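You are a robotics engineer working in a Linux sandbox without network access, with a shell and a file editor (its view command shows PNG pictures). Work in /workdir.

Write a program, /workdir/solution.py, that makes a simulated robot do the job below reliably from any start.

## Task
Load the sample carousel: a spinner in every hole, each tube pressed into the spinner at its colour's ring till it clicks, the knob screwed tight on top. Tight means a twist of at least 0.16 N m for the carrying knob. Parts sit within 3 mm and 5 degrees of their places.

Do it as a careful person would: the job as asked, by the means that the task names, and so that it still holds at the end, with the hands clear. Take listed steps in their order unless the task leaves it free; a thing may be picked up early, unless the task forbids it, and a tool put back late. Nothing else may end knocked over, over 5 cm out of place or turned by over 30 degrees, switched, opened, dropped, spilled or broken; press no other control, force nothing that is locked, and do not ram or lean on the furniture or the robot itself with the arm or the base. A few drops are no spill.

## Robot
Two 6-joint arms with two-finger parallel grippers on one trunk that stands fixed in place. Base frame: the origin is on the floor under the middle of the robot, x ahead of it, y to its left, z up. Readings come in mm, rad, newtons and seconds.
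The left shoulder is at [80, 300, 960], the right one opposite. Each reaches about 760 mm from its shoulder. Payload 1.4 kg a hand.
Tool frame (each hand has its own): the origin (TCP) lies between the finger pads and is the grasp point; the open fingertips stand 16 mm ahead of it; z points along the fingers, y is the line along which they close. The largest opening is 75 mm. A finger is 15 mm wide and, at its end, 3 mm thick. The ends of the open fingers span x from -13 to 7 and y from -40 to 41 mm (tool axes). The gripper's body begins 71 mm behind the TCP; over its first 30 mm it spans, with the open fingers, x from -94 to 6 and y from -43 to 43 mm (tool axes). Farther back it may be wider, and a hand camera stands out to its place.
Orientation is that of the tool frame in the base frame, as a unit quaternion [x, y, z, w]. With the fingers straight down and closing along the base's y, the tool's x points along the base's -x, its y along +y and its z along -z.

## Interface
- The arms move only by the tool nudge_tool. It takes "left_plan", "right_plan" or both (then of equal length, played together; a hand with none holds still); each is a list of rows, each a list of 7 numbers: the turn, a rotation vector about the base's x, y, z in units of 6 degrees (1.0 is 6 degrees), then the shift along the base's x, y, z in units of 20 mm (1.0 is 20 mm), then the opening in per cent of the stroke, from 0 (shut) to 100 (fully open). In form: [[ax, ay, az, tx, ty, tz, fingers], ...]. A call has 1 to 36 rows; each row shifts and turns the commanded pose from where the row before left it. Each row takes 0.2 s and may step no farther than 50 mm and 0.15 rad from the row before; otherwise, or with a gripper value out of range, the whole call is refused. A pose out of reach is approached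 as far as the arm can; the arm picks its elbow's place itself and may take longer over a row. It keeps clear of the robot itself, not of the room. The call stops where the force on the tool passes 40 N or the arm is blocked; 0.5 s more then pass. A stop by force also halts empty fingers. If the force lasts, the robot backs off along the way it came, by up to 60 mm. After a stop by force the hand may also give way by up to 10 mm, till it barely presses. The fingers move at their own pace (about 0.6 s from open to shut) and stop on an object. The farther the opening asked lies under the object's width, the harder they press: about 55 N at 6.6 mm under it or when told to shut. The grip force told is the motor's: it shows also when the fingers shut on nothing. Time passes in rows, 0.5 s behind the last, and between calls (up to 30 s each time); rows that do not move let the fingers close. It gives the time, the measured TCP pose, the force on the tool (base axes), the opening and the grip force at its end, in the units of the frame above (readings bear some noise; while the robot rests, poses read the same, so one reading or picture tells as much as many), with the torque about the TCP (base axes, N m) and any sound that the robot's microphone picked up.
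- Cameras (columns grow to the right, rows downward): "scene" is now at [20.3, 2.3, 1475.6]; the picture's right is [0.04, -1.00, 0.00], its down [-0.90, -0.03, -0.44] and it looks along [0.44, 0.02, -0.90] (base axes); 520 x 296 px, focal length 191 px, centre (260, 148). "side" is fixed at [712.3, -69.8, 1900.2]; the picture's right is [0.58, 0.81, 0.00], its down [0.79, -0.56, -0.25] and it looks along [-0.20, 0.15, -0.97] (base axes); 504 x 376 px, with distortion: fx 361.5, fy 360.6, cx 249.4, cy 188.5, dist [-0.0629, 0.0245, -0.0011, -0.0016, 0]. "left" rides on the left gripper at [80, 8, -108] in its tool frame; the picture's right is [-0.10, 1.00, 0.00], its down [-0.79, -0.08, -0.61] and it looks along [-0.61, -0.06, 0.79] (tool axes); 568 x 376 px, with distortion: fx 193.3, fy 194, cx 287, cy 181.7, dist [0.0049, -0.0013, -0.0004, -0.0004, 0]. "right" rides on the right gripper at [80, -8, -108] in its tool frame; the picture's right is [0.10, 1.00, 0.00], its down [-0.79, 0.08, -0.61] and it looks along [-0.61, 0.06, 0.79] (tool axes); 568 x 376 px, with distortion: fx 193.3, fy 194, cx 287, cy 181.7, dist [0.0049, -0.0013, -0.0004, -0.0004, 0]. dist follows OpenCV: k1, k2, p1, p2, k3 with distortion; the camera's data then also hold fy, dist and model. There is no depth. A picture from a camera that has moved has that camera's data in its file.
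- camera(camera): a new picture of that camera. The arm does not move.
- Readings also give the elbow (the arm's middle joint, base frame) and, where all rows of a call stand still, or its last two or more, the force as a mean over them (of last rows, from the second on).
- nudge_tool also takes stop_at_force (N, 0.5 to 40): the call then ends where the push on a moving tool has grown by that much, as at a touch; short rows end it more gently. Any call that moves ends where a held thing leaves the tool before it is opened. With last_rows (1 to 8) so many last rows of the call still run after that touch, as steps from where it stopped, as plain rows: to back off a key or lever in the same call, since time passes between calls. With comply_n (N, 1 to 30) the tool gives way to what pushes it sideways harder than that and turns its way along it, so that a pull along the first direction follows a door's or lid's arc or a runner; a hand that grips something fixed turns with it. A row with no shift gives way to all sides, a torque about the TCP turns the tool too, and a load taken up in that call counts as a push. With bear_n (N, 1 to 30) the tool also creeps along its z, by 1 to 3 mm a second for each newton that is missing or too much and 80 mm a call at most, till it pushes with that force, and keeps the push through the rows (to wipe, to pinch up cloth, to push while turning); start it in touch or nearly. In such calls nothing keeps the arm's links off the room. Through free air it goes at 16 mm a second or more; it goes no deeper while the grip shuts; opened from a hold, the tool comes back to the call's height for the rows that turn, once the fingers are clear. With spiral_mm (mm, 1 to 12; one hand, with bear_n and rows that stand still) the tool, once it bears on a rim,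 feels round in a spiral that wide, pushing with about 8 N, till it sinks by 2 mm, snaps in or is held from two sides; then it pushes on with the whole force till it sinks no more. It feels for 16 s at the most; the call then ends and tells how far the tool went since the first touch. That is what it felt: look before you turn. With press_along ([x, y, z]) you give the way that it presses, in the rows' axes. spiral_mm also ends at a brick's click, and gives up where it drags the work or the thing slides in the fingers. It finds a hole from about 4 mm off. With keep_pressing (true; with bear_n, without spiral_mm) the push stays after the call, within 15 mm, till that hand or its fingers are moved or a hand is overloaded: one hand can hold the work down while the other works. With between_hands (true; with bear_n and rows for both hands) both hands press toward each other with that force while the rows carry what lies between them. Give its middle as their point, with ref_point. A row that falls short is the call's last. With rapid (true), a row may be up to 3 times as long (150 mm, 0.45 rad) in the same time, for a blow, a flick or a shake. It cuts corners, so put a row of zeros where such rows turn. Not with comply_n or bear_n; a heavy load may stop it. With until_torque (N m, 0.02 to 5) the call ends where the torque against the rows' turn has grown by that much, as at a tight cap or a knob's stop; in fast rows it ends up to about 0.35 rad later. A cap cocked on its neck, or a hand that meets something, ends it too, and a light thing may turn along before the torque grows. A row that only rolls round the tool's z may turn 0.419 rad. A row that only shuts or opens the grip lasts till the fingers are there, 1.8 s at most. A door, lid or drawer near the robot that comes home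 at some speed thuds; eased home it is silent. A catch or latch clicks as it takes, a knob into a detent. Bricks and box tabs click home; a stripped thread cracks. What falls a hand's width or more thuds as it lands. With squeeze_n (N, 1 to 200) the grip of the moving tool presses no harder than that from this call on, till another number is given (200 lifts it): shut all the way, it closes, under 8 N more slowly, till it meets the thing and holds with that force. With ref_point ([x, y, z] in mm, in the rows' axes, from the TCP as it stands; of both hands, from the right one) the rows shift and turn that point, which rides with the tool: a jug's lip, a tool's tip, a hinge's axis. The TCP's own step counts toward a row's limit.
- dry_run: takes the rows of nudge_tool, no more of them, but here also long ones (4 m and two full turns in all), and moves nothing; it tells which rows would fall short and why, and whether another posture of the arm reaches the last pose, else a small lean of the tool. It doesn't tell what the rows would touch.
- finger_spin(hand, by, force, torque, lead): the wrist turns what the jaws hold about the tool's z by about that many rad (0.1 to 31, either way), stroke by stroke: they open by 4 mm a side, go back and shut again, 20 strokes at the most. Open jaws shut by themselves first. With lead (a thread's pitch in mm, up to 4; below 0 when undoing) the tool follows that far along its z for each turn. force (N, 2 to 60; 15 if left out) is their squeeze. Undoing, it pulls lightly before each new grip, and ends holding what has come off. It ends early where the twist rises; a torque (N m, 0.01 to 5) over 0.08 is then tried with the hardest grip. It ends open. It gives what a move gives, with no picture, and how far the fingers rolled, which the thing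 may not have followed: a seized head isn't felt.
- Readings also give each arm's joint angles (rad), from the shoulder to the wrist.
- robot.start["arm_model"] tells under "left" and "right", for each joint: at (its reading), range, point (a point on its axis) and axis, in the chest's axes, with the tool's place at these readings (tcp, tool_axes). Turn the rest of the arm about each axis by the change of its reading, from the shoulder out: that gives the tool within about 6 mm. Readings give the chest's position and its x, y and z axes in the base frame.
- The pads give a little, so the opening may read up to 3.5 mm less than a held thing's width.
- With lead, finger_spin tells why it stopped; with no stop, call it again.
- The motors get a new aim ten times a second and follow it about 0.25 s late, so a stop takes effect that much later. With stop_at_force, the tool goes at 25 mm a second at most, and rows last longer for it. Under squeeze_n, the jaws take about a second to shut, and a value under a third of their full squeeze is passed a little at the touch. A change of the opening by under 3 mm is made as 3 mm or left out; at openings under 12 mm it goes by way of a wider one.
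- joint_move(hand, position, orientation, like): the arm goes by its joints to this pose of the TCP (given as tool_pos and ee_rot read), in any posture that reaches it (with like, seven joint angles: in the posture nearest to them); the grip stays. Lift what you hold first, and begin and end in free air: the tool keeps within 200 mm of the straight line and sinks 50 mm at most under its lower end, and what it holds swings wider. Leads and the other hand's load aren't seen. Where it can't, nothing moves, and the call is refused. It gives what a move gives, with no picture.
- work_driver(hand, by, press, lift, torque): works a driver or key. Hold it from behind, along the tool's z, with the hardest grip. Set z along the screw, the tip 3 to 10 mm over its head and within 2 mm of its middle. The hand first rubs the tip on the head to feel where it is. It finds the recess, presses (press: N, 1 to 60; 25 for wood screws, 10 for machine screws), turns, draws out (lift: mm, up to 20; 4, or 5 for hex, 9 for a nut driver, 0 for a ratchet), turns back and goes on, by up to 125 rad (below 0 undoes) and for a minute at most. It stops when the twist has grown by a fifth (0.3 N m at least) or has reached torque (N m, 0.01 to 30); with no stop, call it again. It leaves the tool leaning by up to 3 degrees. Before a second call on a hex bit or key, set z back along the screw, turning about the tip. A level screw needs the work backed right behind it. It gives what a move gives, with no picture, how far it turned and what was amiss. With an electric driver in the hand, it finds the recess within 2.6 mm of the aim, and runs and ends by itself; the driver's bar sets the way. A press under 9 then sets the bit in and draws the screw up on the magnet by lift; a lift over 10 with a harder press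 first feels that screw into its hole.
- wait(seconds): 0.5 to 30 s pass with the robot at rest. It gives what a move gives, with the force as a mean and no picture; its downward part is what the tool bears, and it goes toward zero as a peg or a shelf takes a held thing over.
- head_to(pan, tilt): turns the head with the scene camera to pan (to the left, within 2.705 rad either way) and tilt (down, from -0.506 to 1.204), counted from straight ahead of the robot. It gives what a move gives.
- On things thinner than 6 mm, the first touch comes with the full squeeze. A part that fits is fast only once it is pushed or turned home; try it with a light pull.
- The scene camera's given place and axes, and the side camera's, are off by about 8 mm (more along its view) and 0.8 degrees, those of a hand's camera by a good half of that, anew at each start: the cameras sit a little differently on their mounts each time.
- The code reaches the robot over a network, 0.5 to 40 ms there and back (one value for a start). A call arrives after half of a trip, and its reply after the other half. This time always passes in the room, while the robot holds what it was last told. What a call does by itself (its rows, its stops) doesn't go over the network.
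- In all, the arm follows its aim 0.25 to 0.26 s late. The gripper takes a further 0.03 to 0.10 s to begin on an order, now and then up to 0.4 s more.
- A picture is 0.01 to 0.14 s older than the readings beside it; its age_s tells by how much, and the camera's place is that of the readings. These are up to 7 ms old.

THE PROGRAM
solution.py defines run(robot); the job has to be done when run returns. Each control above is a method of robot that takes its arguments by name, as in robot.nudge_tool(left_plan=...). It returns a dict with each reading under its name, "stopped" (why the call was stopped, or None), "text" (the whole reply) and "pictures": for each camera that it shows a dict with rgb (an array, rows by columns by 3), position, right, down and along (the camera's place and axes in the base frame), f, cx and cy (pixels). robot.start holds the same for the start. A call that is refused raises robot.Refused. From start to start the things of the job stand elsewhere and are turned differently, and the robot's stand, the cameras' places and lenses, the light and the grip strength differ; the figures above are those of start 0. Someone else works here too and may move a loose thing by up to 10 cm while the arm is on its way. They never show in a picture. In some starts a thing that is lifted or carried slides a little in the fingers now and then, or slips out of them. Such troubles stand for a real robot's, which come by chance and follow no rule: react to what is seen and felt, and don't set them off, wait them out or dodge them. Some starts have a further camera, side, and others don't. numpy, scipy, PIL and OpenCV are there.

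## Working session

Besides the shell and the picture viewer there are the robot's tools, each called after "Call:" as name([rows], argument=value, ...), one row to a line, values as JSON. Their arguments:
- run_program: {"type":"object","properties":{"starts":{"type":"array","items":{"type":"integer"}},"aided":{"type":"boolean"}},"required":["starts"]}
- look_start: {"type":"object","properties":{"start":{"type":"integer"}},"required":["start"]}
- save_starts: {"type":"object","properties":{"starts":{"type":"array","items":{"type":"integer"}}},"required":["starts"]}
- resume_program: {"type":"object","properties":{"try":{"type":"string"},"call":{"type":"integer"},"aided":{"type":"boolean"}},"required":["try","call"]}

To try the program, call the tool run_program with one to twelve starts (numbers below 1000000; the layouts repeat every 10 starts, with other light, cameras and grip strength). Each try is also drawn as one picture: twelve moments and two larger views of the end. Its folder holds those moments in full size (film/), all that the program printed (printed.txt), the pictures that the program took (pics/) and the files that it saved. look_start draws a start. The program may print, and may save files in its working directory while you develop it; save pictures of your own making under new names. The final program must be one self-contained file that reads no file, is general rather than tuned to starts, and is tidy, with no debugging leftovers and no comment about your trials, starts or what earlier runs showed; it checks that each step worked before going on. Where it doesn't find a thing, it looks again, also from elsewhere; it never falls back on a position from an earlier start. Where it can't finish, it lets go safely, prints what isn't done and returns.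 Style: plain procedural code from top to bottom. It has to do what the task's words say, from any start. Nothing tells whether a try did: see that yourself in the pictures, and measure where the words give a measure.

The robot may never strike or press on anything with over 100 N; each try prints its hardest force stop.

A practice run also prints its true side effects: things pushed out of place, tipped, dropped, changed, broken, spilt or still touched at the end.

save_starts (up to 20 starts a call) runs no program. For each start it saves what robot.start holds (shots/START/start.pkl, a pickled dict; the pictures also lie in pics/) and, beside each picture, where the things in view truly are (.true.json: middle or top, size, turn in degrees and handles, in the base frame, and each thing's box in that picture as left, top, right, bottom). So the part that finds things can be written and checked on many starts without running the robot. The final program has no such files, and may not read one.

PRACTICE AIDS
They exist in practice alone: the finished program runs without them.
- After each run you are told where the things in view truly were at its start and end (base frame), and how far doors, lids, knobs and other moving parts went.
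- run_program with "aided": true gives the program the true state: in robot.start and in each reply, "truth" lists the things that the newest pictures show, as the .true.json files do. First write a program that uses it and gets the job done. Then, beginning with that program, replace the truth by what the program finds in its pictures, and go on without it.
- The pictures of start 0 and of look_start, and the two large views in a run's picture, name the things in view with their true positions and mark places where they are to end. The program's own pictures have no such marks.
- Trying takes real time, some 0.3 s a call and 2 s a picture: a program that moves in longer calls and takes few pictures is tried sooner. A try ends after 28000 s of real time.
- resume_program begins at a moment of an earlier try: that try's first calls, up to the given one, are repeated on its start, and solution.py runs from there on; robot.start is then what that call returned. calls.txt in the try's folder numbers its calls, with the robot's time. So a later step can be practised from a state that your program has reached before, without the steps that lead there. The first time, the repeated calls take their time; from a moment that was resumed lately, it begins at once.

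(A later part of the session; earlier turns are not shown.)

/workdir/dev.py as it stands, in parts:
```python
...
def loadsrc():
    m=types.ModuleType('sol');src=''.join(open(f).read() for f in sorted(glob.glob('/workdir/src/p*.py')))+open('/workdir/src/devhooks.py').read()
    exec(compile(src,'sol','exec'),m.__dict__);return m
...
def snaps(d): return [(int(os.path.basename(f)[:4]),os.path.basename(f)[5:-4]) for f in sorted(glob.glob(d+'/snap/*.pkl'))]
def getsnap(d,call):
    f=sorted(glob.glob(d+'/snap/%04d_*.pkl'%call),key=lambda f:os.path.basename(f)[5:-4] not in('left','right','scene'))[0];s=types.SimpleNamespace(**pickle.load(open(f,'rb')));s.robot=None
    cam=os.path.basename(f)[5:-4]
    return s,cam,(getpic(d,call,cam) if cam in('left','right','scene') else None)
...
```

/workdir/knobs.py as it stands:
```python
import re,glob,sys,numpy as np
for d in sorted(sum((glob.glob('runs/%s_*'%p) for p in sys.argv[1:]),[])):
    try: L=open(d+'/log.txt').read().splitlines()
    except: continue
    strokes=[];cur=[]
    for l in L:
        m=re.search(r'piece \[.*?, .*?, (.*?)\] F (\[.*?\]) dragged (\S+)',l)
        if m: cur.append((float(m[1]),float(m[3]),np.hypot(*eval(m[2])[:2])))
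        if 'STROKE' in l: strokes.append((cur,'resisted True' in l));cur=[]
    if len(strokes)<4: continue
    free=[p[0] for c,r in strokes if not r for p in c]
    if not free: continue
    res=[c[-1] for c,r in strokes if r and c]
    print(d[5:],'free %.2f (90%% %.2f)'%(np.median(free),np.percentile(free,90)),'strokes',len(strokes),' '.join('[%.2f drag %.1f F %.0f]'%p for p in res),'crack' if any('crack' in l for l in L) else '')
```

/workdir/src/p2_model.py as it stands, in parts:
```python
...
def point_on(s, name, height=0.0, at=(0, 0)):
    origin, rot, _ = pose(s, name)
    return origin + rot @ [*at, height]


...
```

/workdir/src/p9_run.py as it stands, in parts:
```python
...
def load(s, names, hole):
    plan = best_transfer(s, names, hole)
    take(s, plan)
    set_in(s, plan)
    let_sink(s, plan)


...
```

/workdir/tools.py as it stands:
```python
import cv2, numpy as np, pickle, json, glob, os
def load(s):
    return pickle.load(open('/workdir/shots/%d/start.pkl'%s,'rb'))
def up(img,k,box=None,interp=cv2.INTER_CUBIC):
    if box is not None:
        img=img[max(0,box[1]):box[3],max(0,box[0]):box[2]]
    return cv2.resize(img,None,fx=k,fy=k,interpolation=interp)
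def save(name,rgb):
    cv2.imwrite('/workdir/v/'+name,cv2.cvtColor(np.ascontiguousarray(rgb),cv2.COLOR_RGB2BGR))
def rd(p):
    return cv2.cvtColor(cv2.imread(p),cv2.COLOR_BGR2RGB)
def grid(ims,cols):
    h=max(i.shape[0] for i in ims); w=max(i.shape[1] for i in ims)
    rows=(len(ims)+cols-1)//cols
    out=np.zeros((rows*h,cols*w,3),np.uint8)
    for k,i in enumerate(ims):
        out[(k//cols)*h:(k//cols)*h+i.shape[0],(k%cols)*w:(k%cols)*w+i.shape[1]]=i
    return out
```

Call:
save_starts(starts=[2040,2041,2042,2043,2044,2045,2046,2047,2048,2049,2050,2051,2052,2053,2054,2055,2056,2057,2058,2059])

```text
shots/2040: start.pkl, pics/000_scene.true.json, pics/000_right.true.json, pics/000_left.true.json, pics/000_side.true.json
shots/2041: start.pkl, pics/000_scene.true.json, pics/000_right.true.json, pics/000_left.true.json, pics/000_side.true.json
shots/2042: start.pkl, pics/000_scene.true.json, pics/000_right.true.json, pics/000_left.true.json, pics/000_side.true.json
shots/2043: start.pkl, pics/000_scene.true.json, pics/000_right.true.json, pics/000_left.true.json, pics/000_side.true.json
shots/2044: start.pkl, pics/000_scene.true.json, pics/000_right.true.json, pics/000_left.true.json, pics/000_side.true.json
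start 2045: the simulator could not run this start; take another
shots/2046: start.pkl, pics/000_scene.true.json, pics/000_right.true.json, pics/000_left.true.json, pics/000_side.true.json
shots/2047: start.pkl, pics/000_scene.true.json, pics/000_right.true.json, pics/000_left.true.json, pics/000_side.true.json
shots/2048: start.pkl, pics/000_scene.true.json, pics/000_right.true.json, pics/000_left.true.json, pics/000_side.true.json
shots/2049: start.pkl, pics/000_scene.true.json, pics/000_right.true.json, pics/000_left.true.json, pics/000_side.true.json
shots/2050: start.pkl, pics/000_scene.true.json, pics/000_right.true.json, pics/000_left.true.json, pics/000_side.true.json
shots/2051: start.pkl, pics/000_scene.true.json, pics/000_right.true.json, pics/000_left.true.json, pics/000_side.true.json
shots/2052: start.pkl, pics/000_scene.true.json, pics/000_right.true.json, pics/000_left.true.json, pics/000_side.true.json
shots/2053: start.pkl, pics/000_scene.true.json, pics/000_right.true.json, pics/000_left.true.json, pics/000_side.true.json
shots/2054: start.pkl, pics/000_scene.true.json, pics/000_right.true.json, pics/000_left.true.json, pics/000_side.true.json
shots/2055: start.pkl, pics/000_scene.true.json, pics/000_right.true.json, pics/000_left.true.json, pics/000_side.true.json
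shots/2056: start.pkl, pics/000_scene.true.json, pics/000_right.true.json, pics/000_left.true.json, pics/000_side.true.json
shots/2057: start.pkl, pics/000_scene.true.json, pics/000_right.true.json, pics/000_left.true.json, pics/000_side.true.json
shots/2058: start.pkl, pics/000_scene.true.json, pics/000_right.true.json, pics/000_left.true.json, pics/000_side.true.json
shots/2059: start.pkl, pics/000_scene.true.json, pics/000_right.true.json, pics/000_left.true.json, pics/000_side.true.json
```

Call:
save_starts(starts=[2060,2061,2062,2063,2064,2065,2066,2067,2068,2069,2070,2071,2072,2073,2074,2075,2076,2077,2078,2079])

```text
shots/2060: start.pkl, pics/000_scene.true.json, pics/000_right.true.json, pics/000_left.true.json, pics/000_side.true.json
shots/2061: start.pkl, pics/000_scene.true.json, pics/000_right.true.json, pics/000_left.true.json, pics/000_side.true.json
shots/2062: start.pkl, pics/000_scene.true.json, pics/000_right.true.json, pics/000_left.true.json, pics/000_side.true.json
shots/2063: start.pkl, pics/000_scene.true.json, pics/000_right.true.json, pics/000_left.true.json, pics/000_side.true.json
shots/2064: start.pkl, pics/000_scene.true.json, pics/000_right.true.json, pics/000_left.true.json, pics/000_side.true.json
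shots/2065: start.pkl, pics/000_scene.true.json, pics/000_right.true.json, pics/000_left.true.json, pics/000_side.true.json
shots/2066: start.pkl, pics/000_scene.true.json, pics/000_right.true.json, pics/000_left.true.json, pics/000_side.true.json
shots/2067: start.pkl, pics/000_scene.true.json, pics/000_right.true.json, pics/000_left.true.json, pics/000_side.true.json
shots/2068: start.pkl, pics/000_scene.true.json, pics/000_right.true.json, pics/000_left.true.json, pics/000_side.true.json
shots/2069: start.pkl, pics/000_scene.true.json, pics/000_right.true.json, pics/000_left.true.json, pics/000_side.true.json
shots/2070: start.pkl, pics/000_scene.true.json, pics/000_right.true.json, pics/000_left.true.json, pics/000_side.true.json
shots/2071: start.pkl, pics/000_scene.true.json, pics/000_right.true.json, pics/000_left.true.json, pics/000_side.true.json
shots/2072: start.pkl, pics/000_scene.true.json, pics/000_right.true.json, pics/000_left.true.json, pics/000_side.true.json
shots/2073: start.pkl, pics/000_scene.true.json, pics/000_right.true.json, pics/000_left.true.json, pics/000_side.true.json
shots/2074: start.pkl, pics/000_scene.true.json, pics/000_right.true.json, pics/000_left.true.json, pics/000_side.true.json
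shots/2075: start.pkl, pics/000_scene.true.json, pics/000_right.true.json, pics/000_left.true.json, pics/000_side.true.json
shots/2076: start.pkl, pics/000_scene.true.json, pics/000_right.true.json, pics/000_left.true.json, pics/000_side.true.json
shots/2077: start.pkl, pics/000_scene.true.json, pics/000_right.true.json, pics/000_left.true.json, pics/000_side.true.json
shots/2078: start.pkl, pics/000_scene.true.json, pics/000_right.true.json, pics/000_left.true.json, pics/000_side.true.json
shots/2079: start.pkl, pics/000_scene.true.json, pics/000_right.true.json, pics/000_left.true.json, pics/000_side.true.json
```

Call:
save_starts(starts=[2080,2081,2082,2083,2084,2085,2086,2087,2088,2089,2090,2091,2092,2093,2094,2095,2096,2097,2098,2099])

```text
shots/2080: start.pkl, pics/000_scene.true.json, pics/000_right.true.json, pics/000_left.true.json, pics/000_side.true.json
shots/2081: start.pkl, pics/000_scene.true.json, pics/000_right.true.json, pics/000_left.true.json, pics/000_side.true.json
shots/2082: start.pkl, pics/000_scene.true.json, pics/000_right.true.json, pics/000_left.true.json, pics/000_side.true.json
shots/2083: start.pkl, pics/000_scene.true.json, pics/000_right.true.json, pics/000_left.true.json, pics/000_side.true.json
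shots/2084: start.pkl, pics/000_scene.true.json, pics/000_right.true.json, pics/000_left.true.json, pics/000_side.true.json
shots/2085: start.pkl, pics/000_scene.true.json, pics/000_right.true.json, pics/000_left.true.json, pics/000_side.true.json
shots/2086: start.pkl, pics/000_scene.true.json, pics/000_right.true.json, pics/000_left.true.json, pics/000_side.true.json
shots/2087: start.pkl, pics/000_scene.true.json, pics/000_right.true.json, pics/000_left.true.json, pics/000_side.true.json
shots/2088: start.pkl, pics/000_scene.true.json, pics/000_right.true.json, pics/000_left.true.json, pics/000_side.true.json
shots/2089: start.pkl, pics/000_scene.true.json, pics/000_right.true.json, pics/000_left.true.json, pics/000_side.true.json
shots/2090: start.pkl, pics/000_scene.true.json, pics/000_right.true.json, pics/000_left.true.json, pics/000_side.true.json
shots/2091: start.pkl, pics/000_scene.true.json, pics/000_right.true.json, pics/000_left.true.json, pics/000_side.true.json
shots/2092: start.pkl, pics/000_scene.true.json, pics/000_right.true.json, pics/000_left.true.json, pics/000_side.true.json
shots/2093: start.pkl, pics/000_scene.true.json, pics/000_right.true.json, pics/000_left.true.json, pics/000_side.true.json
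shots/2094: start.pkl, pics/000_scene.true.json, pics/000_right.true.json, pics/000_left.true.json, pics/000_side.true.json
start 2095: the simulator could not run this start; take another
shots/2096: start.pkl, pics/000_scene.true.json, pics/000_right.true.json, pics/000_left.true.json, pics/000_side.true.json
shots/2097: start.pkl, pics/000_scene.true.json, pics/000_right.true.json, pics/000_left.true.json, pics/000_side.true.json
shots/2098: start.pkl, pics/000_scene.true.json, pics/000_right.true.json, pics/000_left.true.json, pics/000_side.true.json
shots/2099: start.pkl, pics/000_scene.true.json, pics/000_right.true.json, pics/000_left.true.json, pics/000_side.true.json
```

```bash
cd /workdir && cat > t42.py <<'EOF'
import glob,cv2,numpy as np,os,re
np.set_printoptions(precision=2,suppress=True,linewidth=200)
seen={}
for d in sorted(glob.glob('/workdir/runs/*_start*'))+sorted(glob.glob('/workdir/shots/*')):
    n=int(re.findall(r'(\d+)$',d)[0])
    if os.path.exists(d+'/pics/000_left.png'): seen[n]=d
print(len(seen))
for cam in('scene','left','right'):
    R=[]
    for n,d in seen.items():
        im=cv2.imread(d+'/pics/000_%s.png'%cam)[...,::-1].astype(np.float32)
        g=im.mean(2);l=np.log(im+1)
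        c=np.median((l[...,[0,2]]-l[...,1:2]).reshape(-1,2),0)
        hp=g-cv2.GaussianBlur(g,(0,0),1.0);mp=cv2.GaussianBlur(g,(0,0),1.5)-cv2.GaussianBlur(g,(0,0),4)
        R.append([n,*c,np.percentile(g,75),(im.max(2)>252).mean(),np.median(np.abs(hp)),np.percentile(np.abs(hp),99)/np.percentile(np.abs(mp),99)])
    R=np.array(R)
    print(cam,'med',np.median(R[:,1:],0))
    for j,t in enumerate(['r','b','p75','sat','grain','sharp'],1):
        o=np.argsort(R[:,j]);print('  ',t,'low',[(int(R[k,0]),round(float(R[k,j]),2)) for k in o[:3]],'high',[(int(R[k,0]),round(float(R[k,j]),2)) for k in o[-3:]])
EOF
python t42.py
```

```text
190
scene med [ -0.04  -0.05 160.17   0.     0.92   1.21]
   r low [(53, -0.16), (2085, -0.15), (2058, -0.14)] high [(29, 0.08), (2083, 0.11), (111, 0.14)]
   b low [(29, -0.15), (99, -0.14), (2043, -0.14)] high [(35, 0.03), (26, 0.04), (2019, 0.04)]
   p75 low [(4, 119.0), (80, 122.0), (2073, 126.67)] high [(2027, 202.0), (2049, 211.67), (51, 231.67)]
   sat low [(6, 0.0), (21, 0.0), (61, 0.0)] high [(2049, 0.08), (104, 0.09), (51, 0.18)]
   grain low [(2061, 0.53), (2083, 0.54), (84, 0.55)] high [(15, 1.69), (89, 1.69), (20, 1.74)]
   sharp low [(2079, 0.8), (2073, 0.81), (4, 0.82)] high [(2056, 1.76), (2008, 1.76), (2054, 1.77)]
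left med [ -0.06  -0.02 159.33   0.     0.79   0.59]
   r low [(34, -0.14), (2091, -0.14), (73, -0.13)] high [(2034, 0.03), (33, 0.03), (2068, 0.03)]
   b low [(33, -0.1), (87, -0.1), (2049, -0.09)] high [(2071, 0.07), (35, 0.08), (2019, 0.09)]
   p75 low [(2003, 99.0), (2054, 102.67), (87, 117.0)] high [(70, 202.33), (2027, 214.67), (107, 229.33)]
   sat low [(0, 0.0), (12, 0.0), (6, 0.0)] high [(2096, 0.05), (2027, 0.06), (107, 0.2)]
   grain low [(2041, 0.42), (8, 0.45), (17, 0.45)] high [(84, 1.49), (34, 1.5), (2005, 1.54)]
   sharp low [(2061, 0.37), (2025, 0.37), (2080, 0.37)] high [(2087, 0.94), (56, 0.95), (2005, 0.97)]
right med [ -0.04  -0.06 154.17   0.     0.77   0.59]
   r low [(104, -0.42), (2087, -0.15), (2059, -0.14)] high [(89, 0.05), (97, 0.07), (2077, 0.15)]
   b low [(2077, -0.19), (2049, -0.19), (2009, -0.17)] high [(2097, 0.02), (2006, 0.04), (104, 0.2)]
   p75 low [(2030, 105.33), (7, 112.0), (92, 115.0)] high [(9, 196.67), (1, 210.33), (70, 223.0)]
   sat low [(0, 0.0), (6, 0.0), (26, 0.0)] high [(2053, 0.09), (53, 0.09), (70, 0.15)]
   grain low [(2059, 0.4), (2079, 0.44), (2094, 0.45)] high [(2044, 1.48), (2000, 1.48), (6, 1.49)]
   sharp low [(2059, 0.35), (20, 0.36), (85, 0.36)] high [(2098, 0.91), (2093, 0.94), (2099, 0.95)]
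```

```bash
cd /workdir && grep -n "SETBACK\|goal blocked\|FAILED" runs/031_start104/log.txt | cut -c1-150 | head -24; cat runs/031_start104/printed.txt | cut -c1-300; echo; grep -v "follow\|hidden" runs/031_start100/log.txt | awk -F'[][ ]' '$2>=78' | cut -c1-170 | head -40; for d in runs/031_*; do echo $d $(grep -c SETBACK $d/log.txt) $(grep SETBACK $d/log.txt | cut -c1-110 | head -3); done; python knobs.py 031 | cut -c1-200
```

```text
105:[47 134s] SETBACK survey () the tube rack was not found 
257:[111 316s] SETBACK survey () the tube rack was not found 
404:[168 479s] SETBACK survey () the tube rack was not found 
539:[225 698s] SETBACK survey () the tube rack was not found 
589:[254 791s] goal blocked right [-106.07   40.  ]
590:[254 791s] SETBACK survey () no free way for the right arm 
621:[262 807s] goal blocked right [-106.07   40.  ]
622:[262 807s] SETBACK survey () no free way for the right arm 
653:[272 816s] goal blocked right [-106.07   40.  ]
654:[272 816s] SETBACK survey () no free way for the right arm 
685:[282 826s] goal blocked right [-106.07   40.  ]
686:[282 826s] SETBACK survey () no free way for the right arm 
702:[282 826s] FAILED no free way for the right arm Traceback (most recent call last):
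735:[292 835s] goal blocked right [-106.07   40.  ]
736:[292 835s] SETBACK fold ('right',) no free way for the right arm 
762:[302 848s] goal blocked right [-106.07   40.  ]
763:[302 848s] SETBACK fold ('right',) no free way for the right arm 
789:[312 857s] goal blocked right [-106.07   40.  ]
790:[312 857s] SETBACK fold ('right',) no free way for the right arm 
816:[322 868s] goal blocked right [-106.07   40.  ]
817:[322 868s] SETBACK fold ('right',) no free way for the right arm 
843:[332 877s] goal blocked right [-106.07   40.  ]
844:[332 877s] SETBACK fold ('right',) no free way for the right arm 
870:[342 886s] goal blocked right [-106.07   40.  ]
Stopped, as no free way for the right arm. Not done: find the things and load the carousel
The right arm is not cleared away, as no free way for the right arm.

[78 233s] steer miss [-1.85  1.17] gap 16.24
[79 238s] steer miss [-2.23  1.53] gap 14.58
[80 243s] steer miss [-0.31  0.19] gap 17.76
[81 245s] look left blackT:0.93/29 blueT:0.93/29 carousel:0.74/268 greenT:0.87/30 orangeT:0.93/30 purpleT:0.94/31 redT:0.97/30 S8:0.79/155 tube rack:0.22/9 yellowT:0.81/3
[82 247s] look right carousel:0.77/418 knob:0.86/14 S2:1.00/9 S3:0.58/33 S4:0.61/31 S6:0.69/29 S7:0.57/28 S8:0.49/51 Srack:0.31/16 ROOTS Srack:0.60/146 knob:0.86/14 carou
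[82 247s] line up: miss [-0.43  0.36] gap 16.94 lean 0.36 in hand [-1.34 -0.35  0.46  0.32 -2.66]
[82 247s] view right az 0.00 dist 470.00 q [ 66.35  19.72  71.85  53.23 143.72  49.11]
[84 258s] look left blackT:0.97/29 blueT:0.97/29 carousel:0.72/261 greenT:0.93/30 orangeT:0.93/30 purpleT:0.97/31 redT:0.93/30 S8:0.79/154 tube rack:0.00/9 yellowT:0.84/3
[85 260s] look right blackT:1.00/22 carousel:0.80/307 purpleT:0.78/18 redT:0.94/18 S1:0.74/38 S2:0.68/34 S3:0.55/33 S4:0.50/32 S8:0.90/30 yellowT:0.72/18 ROOTS Srack:0.60
[85 260s] line up: miss [-0.27  0.07] gap 17.29 lean 0.32 in hand [-1.37 -0.37  0.46  0.35 -2.68]
[86 264s] lowered to -1.17 [-0.6  -0.23] lean 0.28 43.09
[88 268s] look left blackT:0.74/19 blueT:0.83/24 carousel:0.74/389 greenT:1.00/27 orangeT:0.91/34 purpleT:0.97/32 redT:0.93/30 S8:0.89/128 yellowT:0.77/35 ROOTS tube rack
[89 270s] look right blackT:0.95/22 carousel:0.81/305 purpleT:0.94/18 redT:1.00/18 S1:0.74/38 S2:0.76/34 S3:0.61/33 S4:0.59/32 S8:0.90/20 yellowT:0.72/18 ROOTS Srack:0.65
[89 270s] ENTER [ 2.6   0.2  -8.14] F [4.9, -1.9, 0.8] in hand [-1.23 -0.37  0.53  0.36 -2.81]
[90 275s] LOWERED [  1.02  -0.21 -39.18] of 39.22 [4.5, -2.1, 0.8]
[93 280s] look left blackT:0.72/29 blueT:0.88/25 carousel:0.79/404 greenT:0.94/34 orangeT:0.89/38 purpleT:0.97/38 redT:0.89/38 S8:0.81/100 yellowT:0.85/33 ROOTS tube rack
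[94 281s] look right blackT:0.95/21 carousel:0.81/302 purpleT:0.94/18 redT:0.94/18 S1:0.76/38 S2:0.71/34 S3:0.67/33 S4:0.58/31 S8:0.57/21 yellowT:0.78/18 ROOTS tube rack:
[94 281s] SEATED spinner 8 [  0.81 100.     0.57  21.  ] [-0.11 -0.03  0.61 -0.1  -0.15]
[94 282s] PLAN spinner 5 to 4 right cost 0.79 tilt 69.00 depth 39.22
[95 284s] SETBACK load_spinner (4,) no free way for the left arm 
<run_path>.Setback: no free way for the left arm
[95 286s] PLAN spinner 6 to 4 right cost 0.88 tilt 69.00 depth 39.22
[95 286s] SETBACK load_spinner (4,) no free way for the left arm 
<run_path>.Setback: no free way for the left arm
[95 289s] PLAN spinner 1 to 4 right cost 1.42 tilt 63.00 depth 39.22
[95 289s] SETBACK load_spinner (4,) no free way for the left arm 
<run_path>.Setback: no free way for the left arm
[95 291s] PLAN spinner 5 to 4 right cost 1.43 tilt 60.00 depth 39.22
[95 292s] SETBACK load_spinner (4,) no free way for the left arm 
<run_path>.Setback: no free way for the left arm
[95 294s] PLAN spinner 5 to 4 right cost 1.56 tilt 69.00 depth 39.22
[95 294s] SETBACK load_spinner (4,) no free way for the left arm 
<run_path>.Setback: no free way for the left arm
[95 297s] PLAN spinner 6 to 4 right cost 1.84 tilt 63.00 depth 39.22
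[95 297s] SETBACK load_spinner (4,) no free way for the left arm 
<run_path>.Setback: no free way for the left arm
[95 301s] PLAN spinner 5 to 4 right cost 1.87 tilt 60.00 depth 39.22
[95 301s] SETBACK load_spinner (4,) no free way for the left arm 
<run_path>.Setback: no free way for the left arm
[95 303s] PLAN spinner 5 to 4 right cost 2.19 tilt 60.00 depth 39.22
runs/031_start100 16 [95 284s] SETBACK load_spinner (4,) no free way for the left arm [95 286s] SETBACK load_spinner (4,) no free way for the left arm [95 289s] SETBACK load_spinner (4,) no free way for the left arm
runs/031_start101 1 [79 223s] SETBACK load_spinner (4,) the left hand met something
runs/031_start102 0
runs/031_start103 1 [490 1617s] SETBACK load_tube (5,) no free way for the left arm
runs/031_start104 16 [47 134s] SETBACK survey () the tube rack was not found [111 316s] SETBACK survey () the tube rack was not found [168 479s] SETBACK survey () the tube rack was not found
runs/031_start106 1 [575 1882s] SETBACK press ('orange tube',) the fingers did not get round the orange tube
runs/031_start107 0
runs/031_start111 1 [160 434s] SETBACK load_spinner (5,) the fingers did not get round the spinner 5
runs/031_start116 1 [371 1168s] SETBACK press ('white tube',) the fingers did not get round the white tube
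runs/031_start98 1 [885 3084s] SETBACK tighten_knob () the fingers did not get round the knob
runs/031_start99 0
031_start101 free 0.08 (90% 0.10) strokes 21 [0.35 drag 0.2 F 4] [0.50 drag 4.6 F 4] 
031_start102 free 0.07 (90% 0.09) strokes 19 [0.33 drag 0.3 F 3] [0.42 drag 0.0 F 3] 
031_start103 free 0.07 (90% 0.11) strokes 20 [0.54 drag 3.3 F 4] [0.47 drag 4.1 F 4] 
031_start106 free 0.07 (90% 0.09) strokes 22 [0.44 drag 0.1 F 3] [0.36 drag 4.0 F 5] 
031_start107 free 0.07 (90% 0.10) strokes 19 [0.56 drag 3.4 F 5] [0.43 drag 3.5 F 5] 
031_start111 free 0.08 (90% 0.11) strokes 21 [0.67 drag 2.5 F 7] [0.53 drag 2.5 F 6] 
031_start116 free 0.06 (90% 0.10) strokes 22 [0.31 drag 0.2 F 5] [0.60 drag 4.0 F 6] 
031_start98 free 0.08 (90% 0.10) strokes 21 [0.31 drag 0.1 F 6] [0.90 drag 4.9 F 5] 
031_start99 free 0.08 (90% 0.11) strokes 17 [0.40 drag -0.0 F 3] [0.52 drag 0.0 F 3] 
```

```bash
cd /workdir && sed -n 130,230p src/p1_base.py; sed -n 1,60p src/p2_model.py; grep -n "fold(\|make_room(\|go_first(\|travel(" src/p7*.py src/p8*.py
```

```text
    return np.linalg.norm(vector, axis=-1)


def unit(vector):
    return vector / (length_of(vector)[..., None] + 1e-12)


def wrap(angle):
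    return (angle + np.pi) % (2 * np.pi) - np.pi


def bearing(vector):
    return np.arctan2(vector[..., 1], vector[..., 0])


def level(azimuth):
    return np.stack([np.cos(azimuth), np.sin(azimuth), np.zeros_like(azimuth)], -1)


def combinations(*values):
    return [grid.ravel() for grid in np.meshgrid(*values, indexing="ij")]


def tool_axes(azimuth, tilt, roll=0.0):
    """Fingers tilted from straight down toward azimuth; without roll they close along a level line."""
    return (turn(np.multiply.outer(azimuth, UP)) @ turn(np.multiply.outer(tilt, [0, -1, 0]))
            @ np.diag([-1.0, 1.0, -1.0]) @ turn(np.multiply.outer(roll, UP)))


def spins(axes, point):
    """Twists (columns) of unit turns about axes (rows) through a point or points."""
    return np.hstack([axes, np.cross(point, axes)]).T


def shifts(axes):
    return np.hstack([np.zeros_like(axes), axes]).T


# ---------------------------------------------------------------- arms

UPPER_ARM, FOREARM, WRIST_LINK, STRAIGHT_ELBOW = 264.0, 252.25, 74.0, 0.2402
WRIST_CENTRE = np.array([-44.0, 0.0, -166.4])


def read_arm(start, hand):
    model = start["arm_model"][hand]
    chest = np.array(start["chest axes"], float).T
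    origin = np.array(start["chest position"], float)
    low, high = np.array(model["range"], float)[JOINTS].T
    low[2] = STRAIGHT_ELBOW + 0.2
    return SimpleNamespace(
        home=np.array(model["at"], float)[JOINTS], low=low, high=high,
        points=np.array(model["point"], float)[JOINTS] @ chest.T + origin,
        axes=unit(np.array(model["axis"], float)[JOINTS] @ chest.T),
        tcp=chest @ model["tcp"] + origin,
        frame=nearest_rotation(chest @ np.array(model["tool_axes"], float).T))


def forward(arm, q):
    """The TCP, the tool's axes, and each joint's axis and point at joint angles q."""
    steps = turn(arm.axes * (q - arm.home)[..., None])
    rot, shift = np.eye(3), np.zeros(3)
    axes, points = np.empty((*q.shape, 3)), np.empty((*q.shape, 3))
    for j in range(6):
        axes[..., j, :], points[..., j, :] = rot @ arm.axes[j], rot @ arm.points[j] + shift
        rot = rot @ steps[..., j, :, :]
        shift = points[..., j, :] - rot @ arm.points[j]
    return rot @ arm.tcp + shift, rot @ arm.frame, axes, points


def inverse(arm, tcp, rot):
    """The joint angles for tool poses; the elbow is straight where a pose is out of reach."""
    wrist = tcp + rot @ WRIST_CENTRE - arm.points[0]
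    shoulder, side = arm.points[1] - arm.points[0], np.sign(arm.axes[0, 2])
    swing = bearing(wrist)
    local = turn(np.multiply.outer(-swing, UP)) @ rot
    x, z = local[..., 0], local[..., 2]
    pitch = np.arctan2(z[..., 0], z[..., 2]) % (2 * np.pi)
    plain = np.stack([np.cos(pitch), 0 * pitch, -np.sin(pitch)], -1)
    roll = np.arctan2((x * np.cross(z, plain)).sum(-1), (x * plain).sum(-1))
    out = length_of(wrist[..., :2]) - length_of(shoulder[:2]) - WRIST_LINK * np.sin(pitch)
    rise = wrist[..., 2] - shoulder[2] - WRIST_LINK * np.cos(pitch)
    bend = np.arccos(np.clip((out ** 2 + rise ** 2 - UPPER_ARM ** 2 - FOREARM ** 2)
                             / (2 * UPPER_ARM * FOREARM), -1, 1))
    lean = np.arctan2(out, rise) - np.arctan2(FOREARM * np.sin(bend), UPPER_ARM + FOREARM * np.cos(bend))
    elbow = bend + STRAIGHT_ELBOW
    return np.stack([side * swing, lean, elbow, pitch - lean - elbow,
                     np.pi / 2 - side * np.arcsin(z[..., 1]), side * roll], -1)


def arm_nodes(tcp, rot, axes, points):
    """An arm's shoulder, elbow, the raised heel of its forearm, both wrist joints, and the top of the wrist's motor."""
    shoulder, elbow, wrist = np.moveaxis(points[..., 1:4, :], -2, 0)
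    ahead, across, centre = unit(wrist - elbow), axes[..., 1, :], tcp + rot @ WRIST_CENTRE
    return np.stack([shoulder, elbow, elbow + 14 * ahead + 58 * np.cross(ahead, across), wrist, centre,
                     centre + 95 * np.cross(unit(centre - wrist), across)], -2)


def room_of(arm, q):
    """How far the joint that is nearest to an end of its range is from it."""
    return np.minimum(q - arm.low, arm.high - q).min(-1)


# ---------------------------------------------------------------- the estimate

# One arm's unknowns, with their prior spread.
ARM_PRIOR = {"base": [4, 4, 4], "zero": np.array([1, 1, 1, 1.5, 1.5, 2.5]) * DEG,
             "sag": np.array([0.5, 0.5, 0.5]) * DEG, "play": np.full(6, 0.1 * DEG),
             "wander": np.array([0.07, 0.1, 0.1, 0.15, 0.15, 0.25]) * DEG,
             "tip": [2, 2, 2], "mount turn": np.full(3, 0.4 * DEG), "mount shift": [3, 3, 6],
             "zoom": [0.008]}
STANDS = ("carousel", "spinner rack", "tube rack")
SPINNERS = [f"spinner {k + 1}" for k in range(8)]
TUBES = [name + " tube" for name in COLOURS]
PARTS = SPINNERS + TUBES + ["knob"]
# How far a joint's command runs ahead of it while it moves down, and up, its range.
LAG = np.array([[-0.45, -1.75, -1.1, -1.4, -0.95, -0.95], [0.45, 1.25, 1.0, 1.2, 0.95, 0.95]]) * DEG
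# How the shoulder's share of that grows with each 400 mm of reach beyond the first.
LAG_GROWTH = np.array([[0, -1.6, 0, 0, 0, 0], [0, 0.85, 0, 0, 0, 0]]) * DEG


def new_state(robot):
    start = robot.start
    s = SimpleNamespace(robot=robot, now=start, arms={}, index={}, found=set(), parts={}, walls=[],
                        clicked=False, doubted=set(), tried=[], haunts={}, twists=[],
                        head=np.array(start["pictures"]["scene"]["position"], float))
    prior = {(hand, key): spread for hand in HANDS for key, spread in ARM_PRIOR.items()}
    prior["bench"] = [10]
    prior.update({name: [1, 1, 0.01] for name in STANDS})
    prior.update({name: [1, 1, 1, 0.01, 0.01] for name in PARTS})
    spreads = []
    for key, spread in prior.items():
        s.index[key] = np.arange(len(spread)) + len(spreads)
        spreads += list(spread)
    s.x, s.cov = np.zeros(len(spreads)), np.diag(np.square(spreads))
    s.x[s.index["bench"]] = BENCH_Z
    for hand in HANDS:
        arm = s.arms[hand] = read_arm(start, hand)
        arm.q = np.array(start[hand + "_joint angles"], float)[JOINTS]
        arm.aim, arm.calls, arm.way = arm.q.copy(), np.inf, np.zeros(6)
        arm.lag, arm.local_lag = LAG.copy(), np.zeros((2, 6))
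        arm.opening = arm.order = min(start[hand + "_opening"], OPEN)
        tcp, rot = forward(arm, arm.q)[:2]
        picture = start["pictures"][hand]
        arm.half_view = np.array(picture["rgb"].shape[1::-1]) / 2 / picture["f"]
        arm.eye = rot.T @ (picture["position"] - tcp)
        arm.eye_axes = rot.T @ nearest_rotation([picture[k] for k in ("right", "down", "along")]).T
    return s


def reset(s, key, values, spreads):
    """Forget what was known of some unknowns and give them a new mean and spread."""
    i = s.index[key]
    s.x[i] = values
    s.cov[i, :] = s.cov[:, i] = 0
    s.cov[i, i] = np.square(spreads)


def loosen(s, key, spreads):
    i = s.index[key]
    s.cov[i, i] += np.square(spreads)
src/p7_handle.py:223:        go_first(s, hand, q[roomy[0]])
src/p7_handle.py:225:    go_first(s, hand, pose_at(0))
src/p7_handle.py:236:    make_room(s, hand, joints_for(s, hand, point_on(s, name, grip.height) + np.outer([0, grip.lift], UP), rot))
src/p7_handle.py:394:    go_first(s, hand, joints_for(s, hand, *pose_over(s, plan, HOVER)))
src/p7_handle.py:477:    make_room(s, hand, plan.postures)
src/p8_knob.py:113:    fold(s, other(hand), busy=postures)
src/p8m_fallen.py:85:                fold(s, other(hand))
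src/p8m_fallen.py:142:    go_first(s, hand, joints_for(s, hand, tcp + 35 * UP, rot))
```

```bash
cd /workdir && python - <<'EOF'
import json,glob,numpy as np
for n in (2000,2001,2002,2003,2004,2005,2006,2007,2008,2009):
    T={}
    for f in glob.glob('shots/%d/pics/*.true.json'%n):
        j=json.load(open(f))
        for t in (j if isinstance(j,list) else j.get('things',j)):
            T[t['name']]=t
    if n==2000: print(list(T)[:40]); print(list(T.values())[0])
    print(n,[(k[:12],[round(x) for x in (v.get('middle') or v.get('top'))[:2]]) for k,v in T.items() if 'rack' in k or 'knob' in k or 'carousel' in k])
EOF
sed -n 575,592p runs/031_start104/log.txt | cut -c1-150; sed -n 205,260p src/p7_handle.py
```

```text
['sample carousel', 'carousel spinner', 'red-capped tube', 'blue-capped tube', 'yellow-capped tube', 'green-capped tube', 'white-capped tube', 'purple-capped tube', 'orange-capped tube']
{'name': 'sample carousel', 'centre': [583.0, 21.0, 839.0], 'size': [208.0, 208.0, 198.0], 'yaw': -91.0, 'tilt': 0, 'foot_top_z': [740.0, 938.0], 'box': [-8, 179, 181, 357]}
[243 756s] overview left tube rack [  0.28 898.28 586.02   1.2    0.27 270.28 574.02   1.57]
[244 759s] overview right tube rack [  0.28 898.28 586.02   1.2    0.27 270.28 574.02   1.57]
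[245 764s] TEXT nudge_tool None ['stops so far: 1']
[246 769s] TEXT nudge_tool None ['stops so far: 1']
[246 769s] follow left n 37 move [137.68   0.29   0.06  -0.06   0.27   0.4 ] miss [0.4  0.   0.63 0.46 0.41 0.8 ] mm [-2.94  1.49 -4.62]
[247 773s] TEXT nudge_tool None ['stops so far: 1']
[248 777s] TEXT nudge_tool None ['stops so far: 1']
[248 777s] follow right n 37 move [137.51   0.57  -0.29   0.34   0.27   0.52] miss [-0.4   0.63 -0.17  1.72  1.21  1.2 ] mm [-1.66 -6.53 -3.98]
[249 778s] TEXT head_to None ['stops so far: 1']
[250 780s] overview scene tube rack [  0.28 898.28 586.02   1.2    0.27 270.28 574.02   1.57]
[251 784s] overview left tube rack [  0.31 230.28 158.02   1.83   0.28 898.28 586.02   1.2 ]
[252 787s] overview right tube rack [  0.31 230.28 158.02   1.83   0.28 898.28 586.02   1.2 ]
[253 789s] look left left:1.00/170 ROOTS  
[254 791s] look right right:0.94/176 ROOTS  
[254 791s] goal blocked right [-106.07   40.  ]
[254 791s] SETBACK survey () no free way for the right arm 
Traceback (most recent call last):
  File "solution.py", line 2426, in persist
        note("reach miss", miss @ rot)  #DEV


def come_near(s, hand, name, height, back, rot, opening):
    """Bring a hand to a pose some way back from a height on a part, and make sure that the part is there.

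    Where that pose leaves little room, the hand first looks from farther off.
    """
    set_fingers(s, hand, opening)
    pose_at = lambda off: joints_for(s, hand, grip_point(s, name, height) + off - back * rot[:, 2], rot)
    q = pose_at(np.outer([0, 20, 40, 60, 90], unit(UP - 0.5 * rot[:, 2])))
    gaps = clearance(s, hand, q, hand_balls(s, hand, opening, False), obstacles(s, hand, [name]))
    roomy = np.nonzero((gaps > 14) & (room_of(s.arms[hand], q) > 0.02))[0]
    if len(roomy) and roomy[0] > 0:
        go_first(s, hand, q[roomy[0]])
        expect(s, hand, name)
    go_first(s, hand, pose_at(0))
    expect(s, hand, name)


def take(s, plan):
    """Grip a part and lift it clear, unless the hand has it already."""
    hand, name, grip, rot = plan.hand, plan.name, grip_of(plan.name), plan.take
    if s.parts[name].on == hand:
        return
    s.tried.append(((hand, name), rot))
    before = lambda: grip_point(s, name, grip.height) - APPROACH * rot[:, 2]
    make_room(s, hand, joints_for(s, hand, point_on(s, name, grip.height) + np.outer([0, grip.lift], UP), rot))
    come_near(s, hand, name, grip.height, APPROACH, rot, grip.opening)
    if length_of(np.cross(before() - true_tool(s, hand)[0], rot[:, 2])) > 4:
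        glide(s, hand, before(), rot)
    reach_round(s, hand, name, grip.height, rot, 2.5)
    if lies(s, name):
        glide(s, hand, grip_point(s, name, grip.height) - 9 * UP, rot, step=3, free=False)
    set_fingers(s, hand, 0, grip.squeeze)
    note("gripped", s.arms[hand].opening, s.now[hand + "_grip_force"])  #DEV
    check_grip(s, hand, name)
    s.haunts[name] = plan.place, s.haunts[name][1] if s.parts[name].fallen else place_of(s, name)
    hold(s, hand, name, grip.height)
    rise(s, hand, grip.lift)
    check_grip(s, hand, name)
    loosen(s, name, SLIDE)
    look(s, hand)
    note("in hand", s.x[s.index[name]] / [1, 1, 1, DEG, DEG])  #DEV


# ---------------------------------------------------------------- setting a part in

def upright_at(s, hand, name, foot, rot):
    """The tool's pose, near the axes rot, that stands the part it holds upright on a point."""
    tcp, axes = true_tool(s, hand)[:2]
    origin, part_axes, _ = pose(s, name)Traceback (most recent call last):
  File "<stdin>", line 9, in <module>
TypeError: 'NoneType' object is not subscriptable
```

```bash
cd /workdir && python - <<'EOF'
from dev import *
M=loadsrc()
for n in (90,101,102,103,94,85,106,107,98,99):
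    d=sorted(glob.glob('/workdir/runs/03*_start%d'%n))[0]
    c=[c for c,t in snaps(d) if t=='done'][0]
    s,_,_=getsnap(d,c)
    print(n,[(k[:6],M.point_on(s,k)[:2].round().astype(int).tolist()) for k in M.STANDS+('knob',)],np.round(s.walls,2), np.round(s.now['head pan, tilt'],2))
EOF
```

```text
90 [('carous', [591, -70]), ('spinne', [497, 271]), ('tube r', [444, -215]), ('knob', [410, 96])] [[ -0.99   0.11  -0.   743.15]] [-0.03  0.97]
101 [('carous', [633, 42]), ('spinne', [545, 288]), ('tube r', [487, -234]), ('knob', [443, 100])] [[ -0.99   0.12  -0.   767.2 ]] [0.14 0.97]
102 [('carous', [616, 38]), ('spinne', [444, 301]), ('tube r', [506, -220]), ('knob', [449, 1])] [[ -1.    -0.08   0.   765.82]] [0.02 0.97]
103 [('carous', [567, 76]), ('spinne', [460, 317]), ('tube r', [485, -198]), ('knob', [399, 122])] [[ -1.    -0.06   0.   732.59]] [-0.09  0.96]
94 [('carous', [610, 45]), ('spinne', [506, 319]), ('tube r', [483, -265]), ('knob', [455, -20])] [[ -1.     0.02  -0.   764.63]] [0.01 0.96]
85 [('carous', [609, 15]), ('spinne', [454, 287]), ('tube r', [403, -204]), ('knob', [371, 23])] [[ -1.     0.08  -0.   742.67]] [-0.08  0.98]
106 [('carous', [629, 9]), ('spinne', [487, 311]), ('tube r', [517, -241]), ('knob', [462, -17])] [[ -1.    -0.08   0.   789.03]] [0.03 0.97]
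107 [('carous', [604, 42]), ('spinne', [471, 309]), ('tube r', [501, -246]), ('knob', [402, -33])] [[ -1.    -0.03   0.   738.78]] [-0.15  0.96]
98 [('carous', [587, 68]), ('spinne', [484, 297]), ('tube r', [451, -213]), ('knob', [432, 37])] [[ -0.99   0.1   -0.   717.84]] [0.28 0.96]
99 [('carous', [360, 432]), ('spinne', [196, 639]), ('tube r', [459, 172]), ('knob', [257, 286])] [[ -0.88  -0.47   0.   681.2 ]] [0.6  0.99]
```

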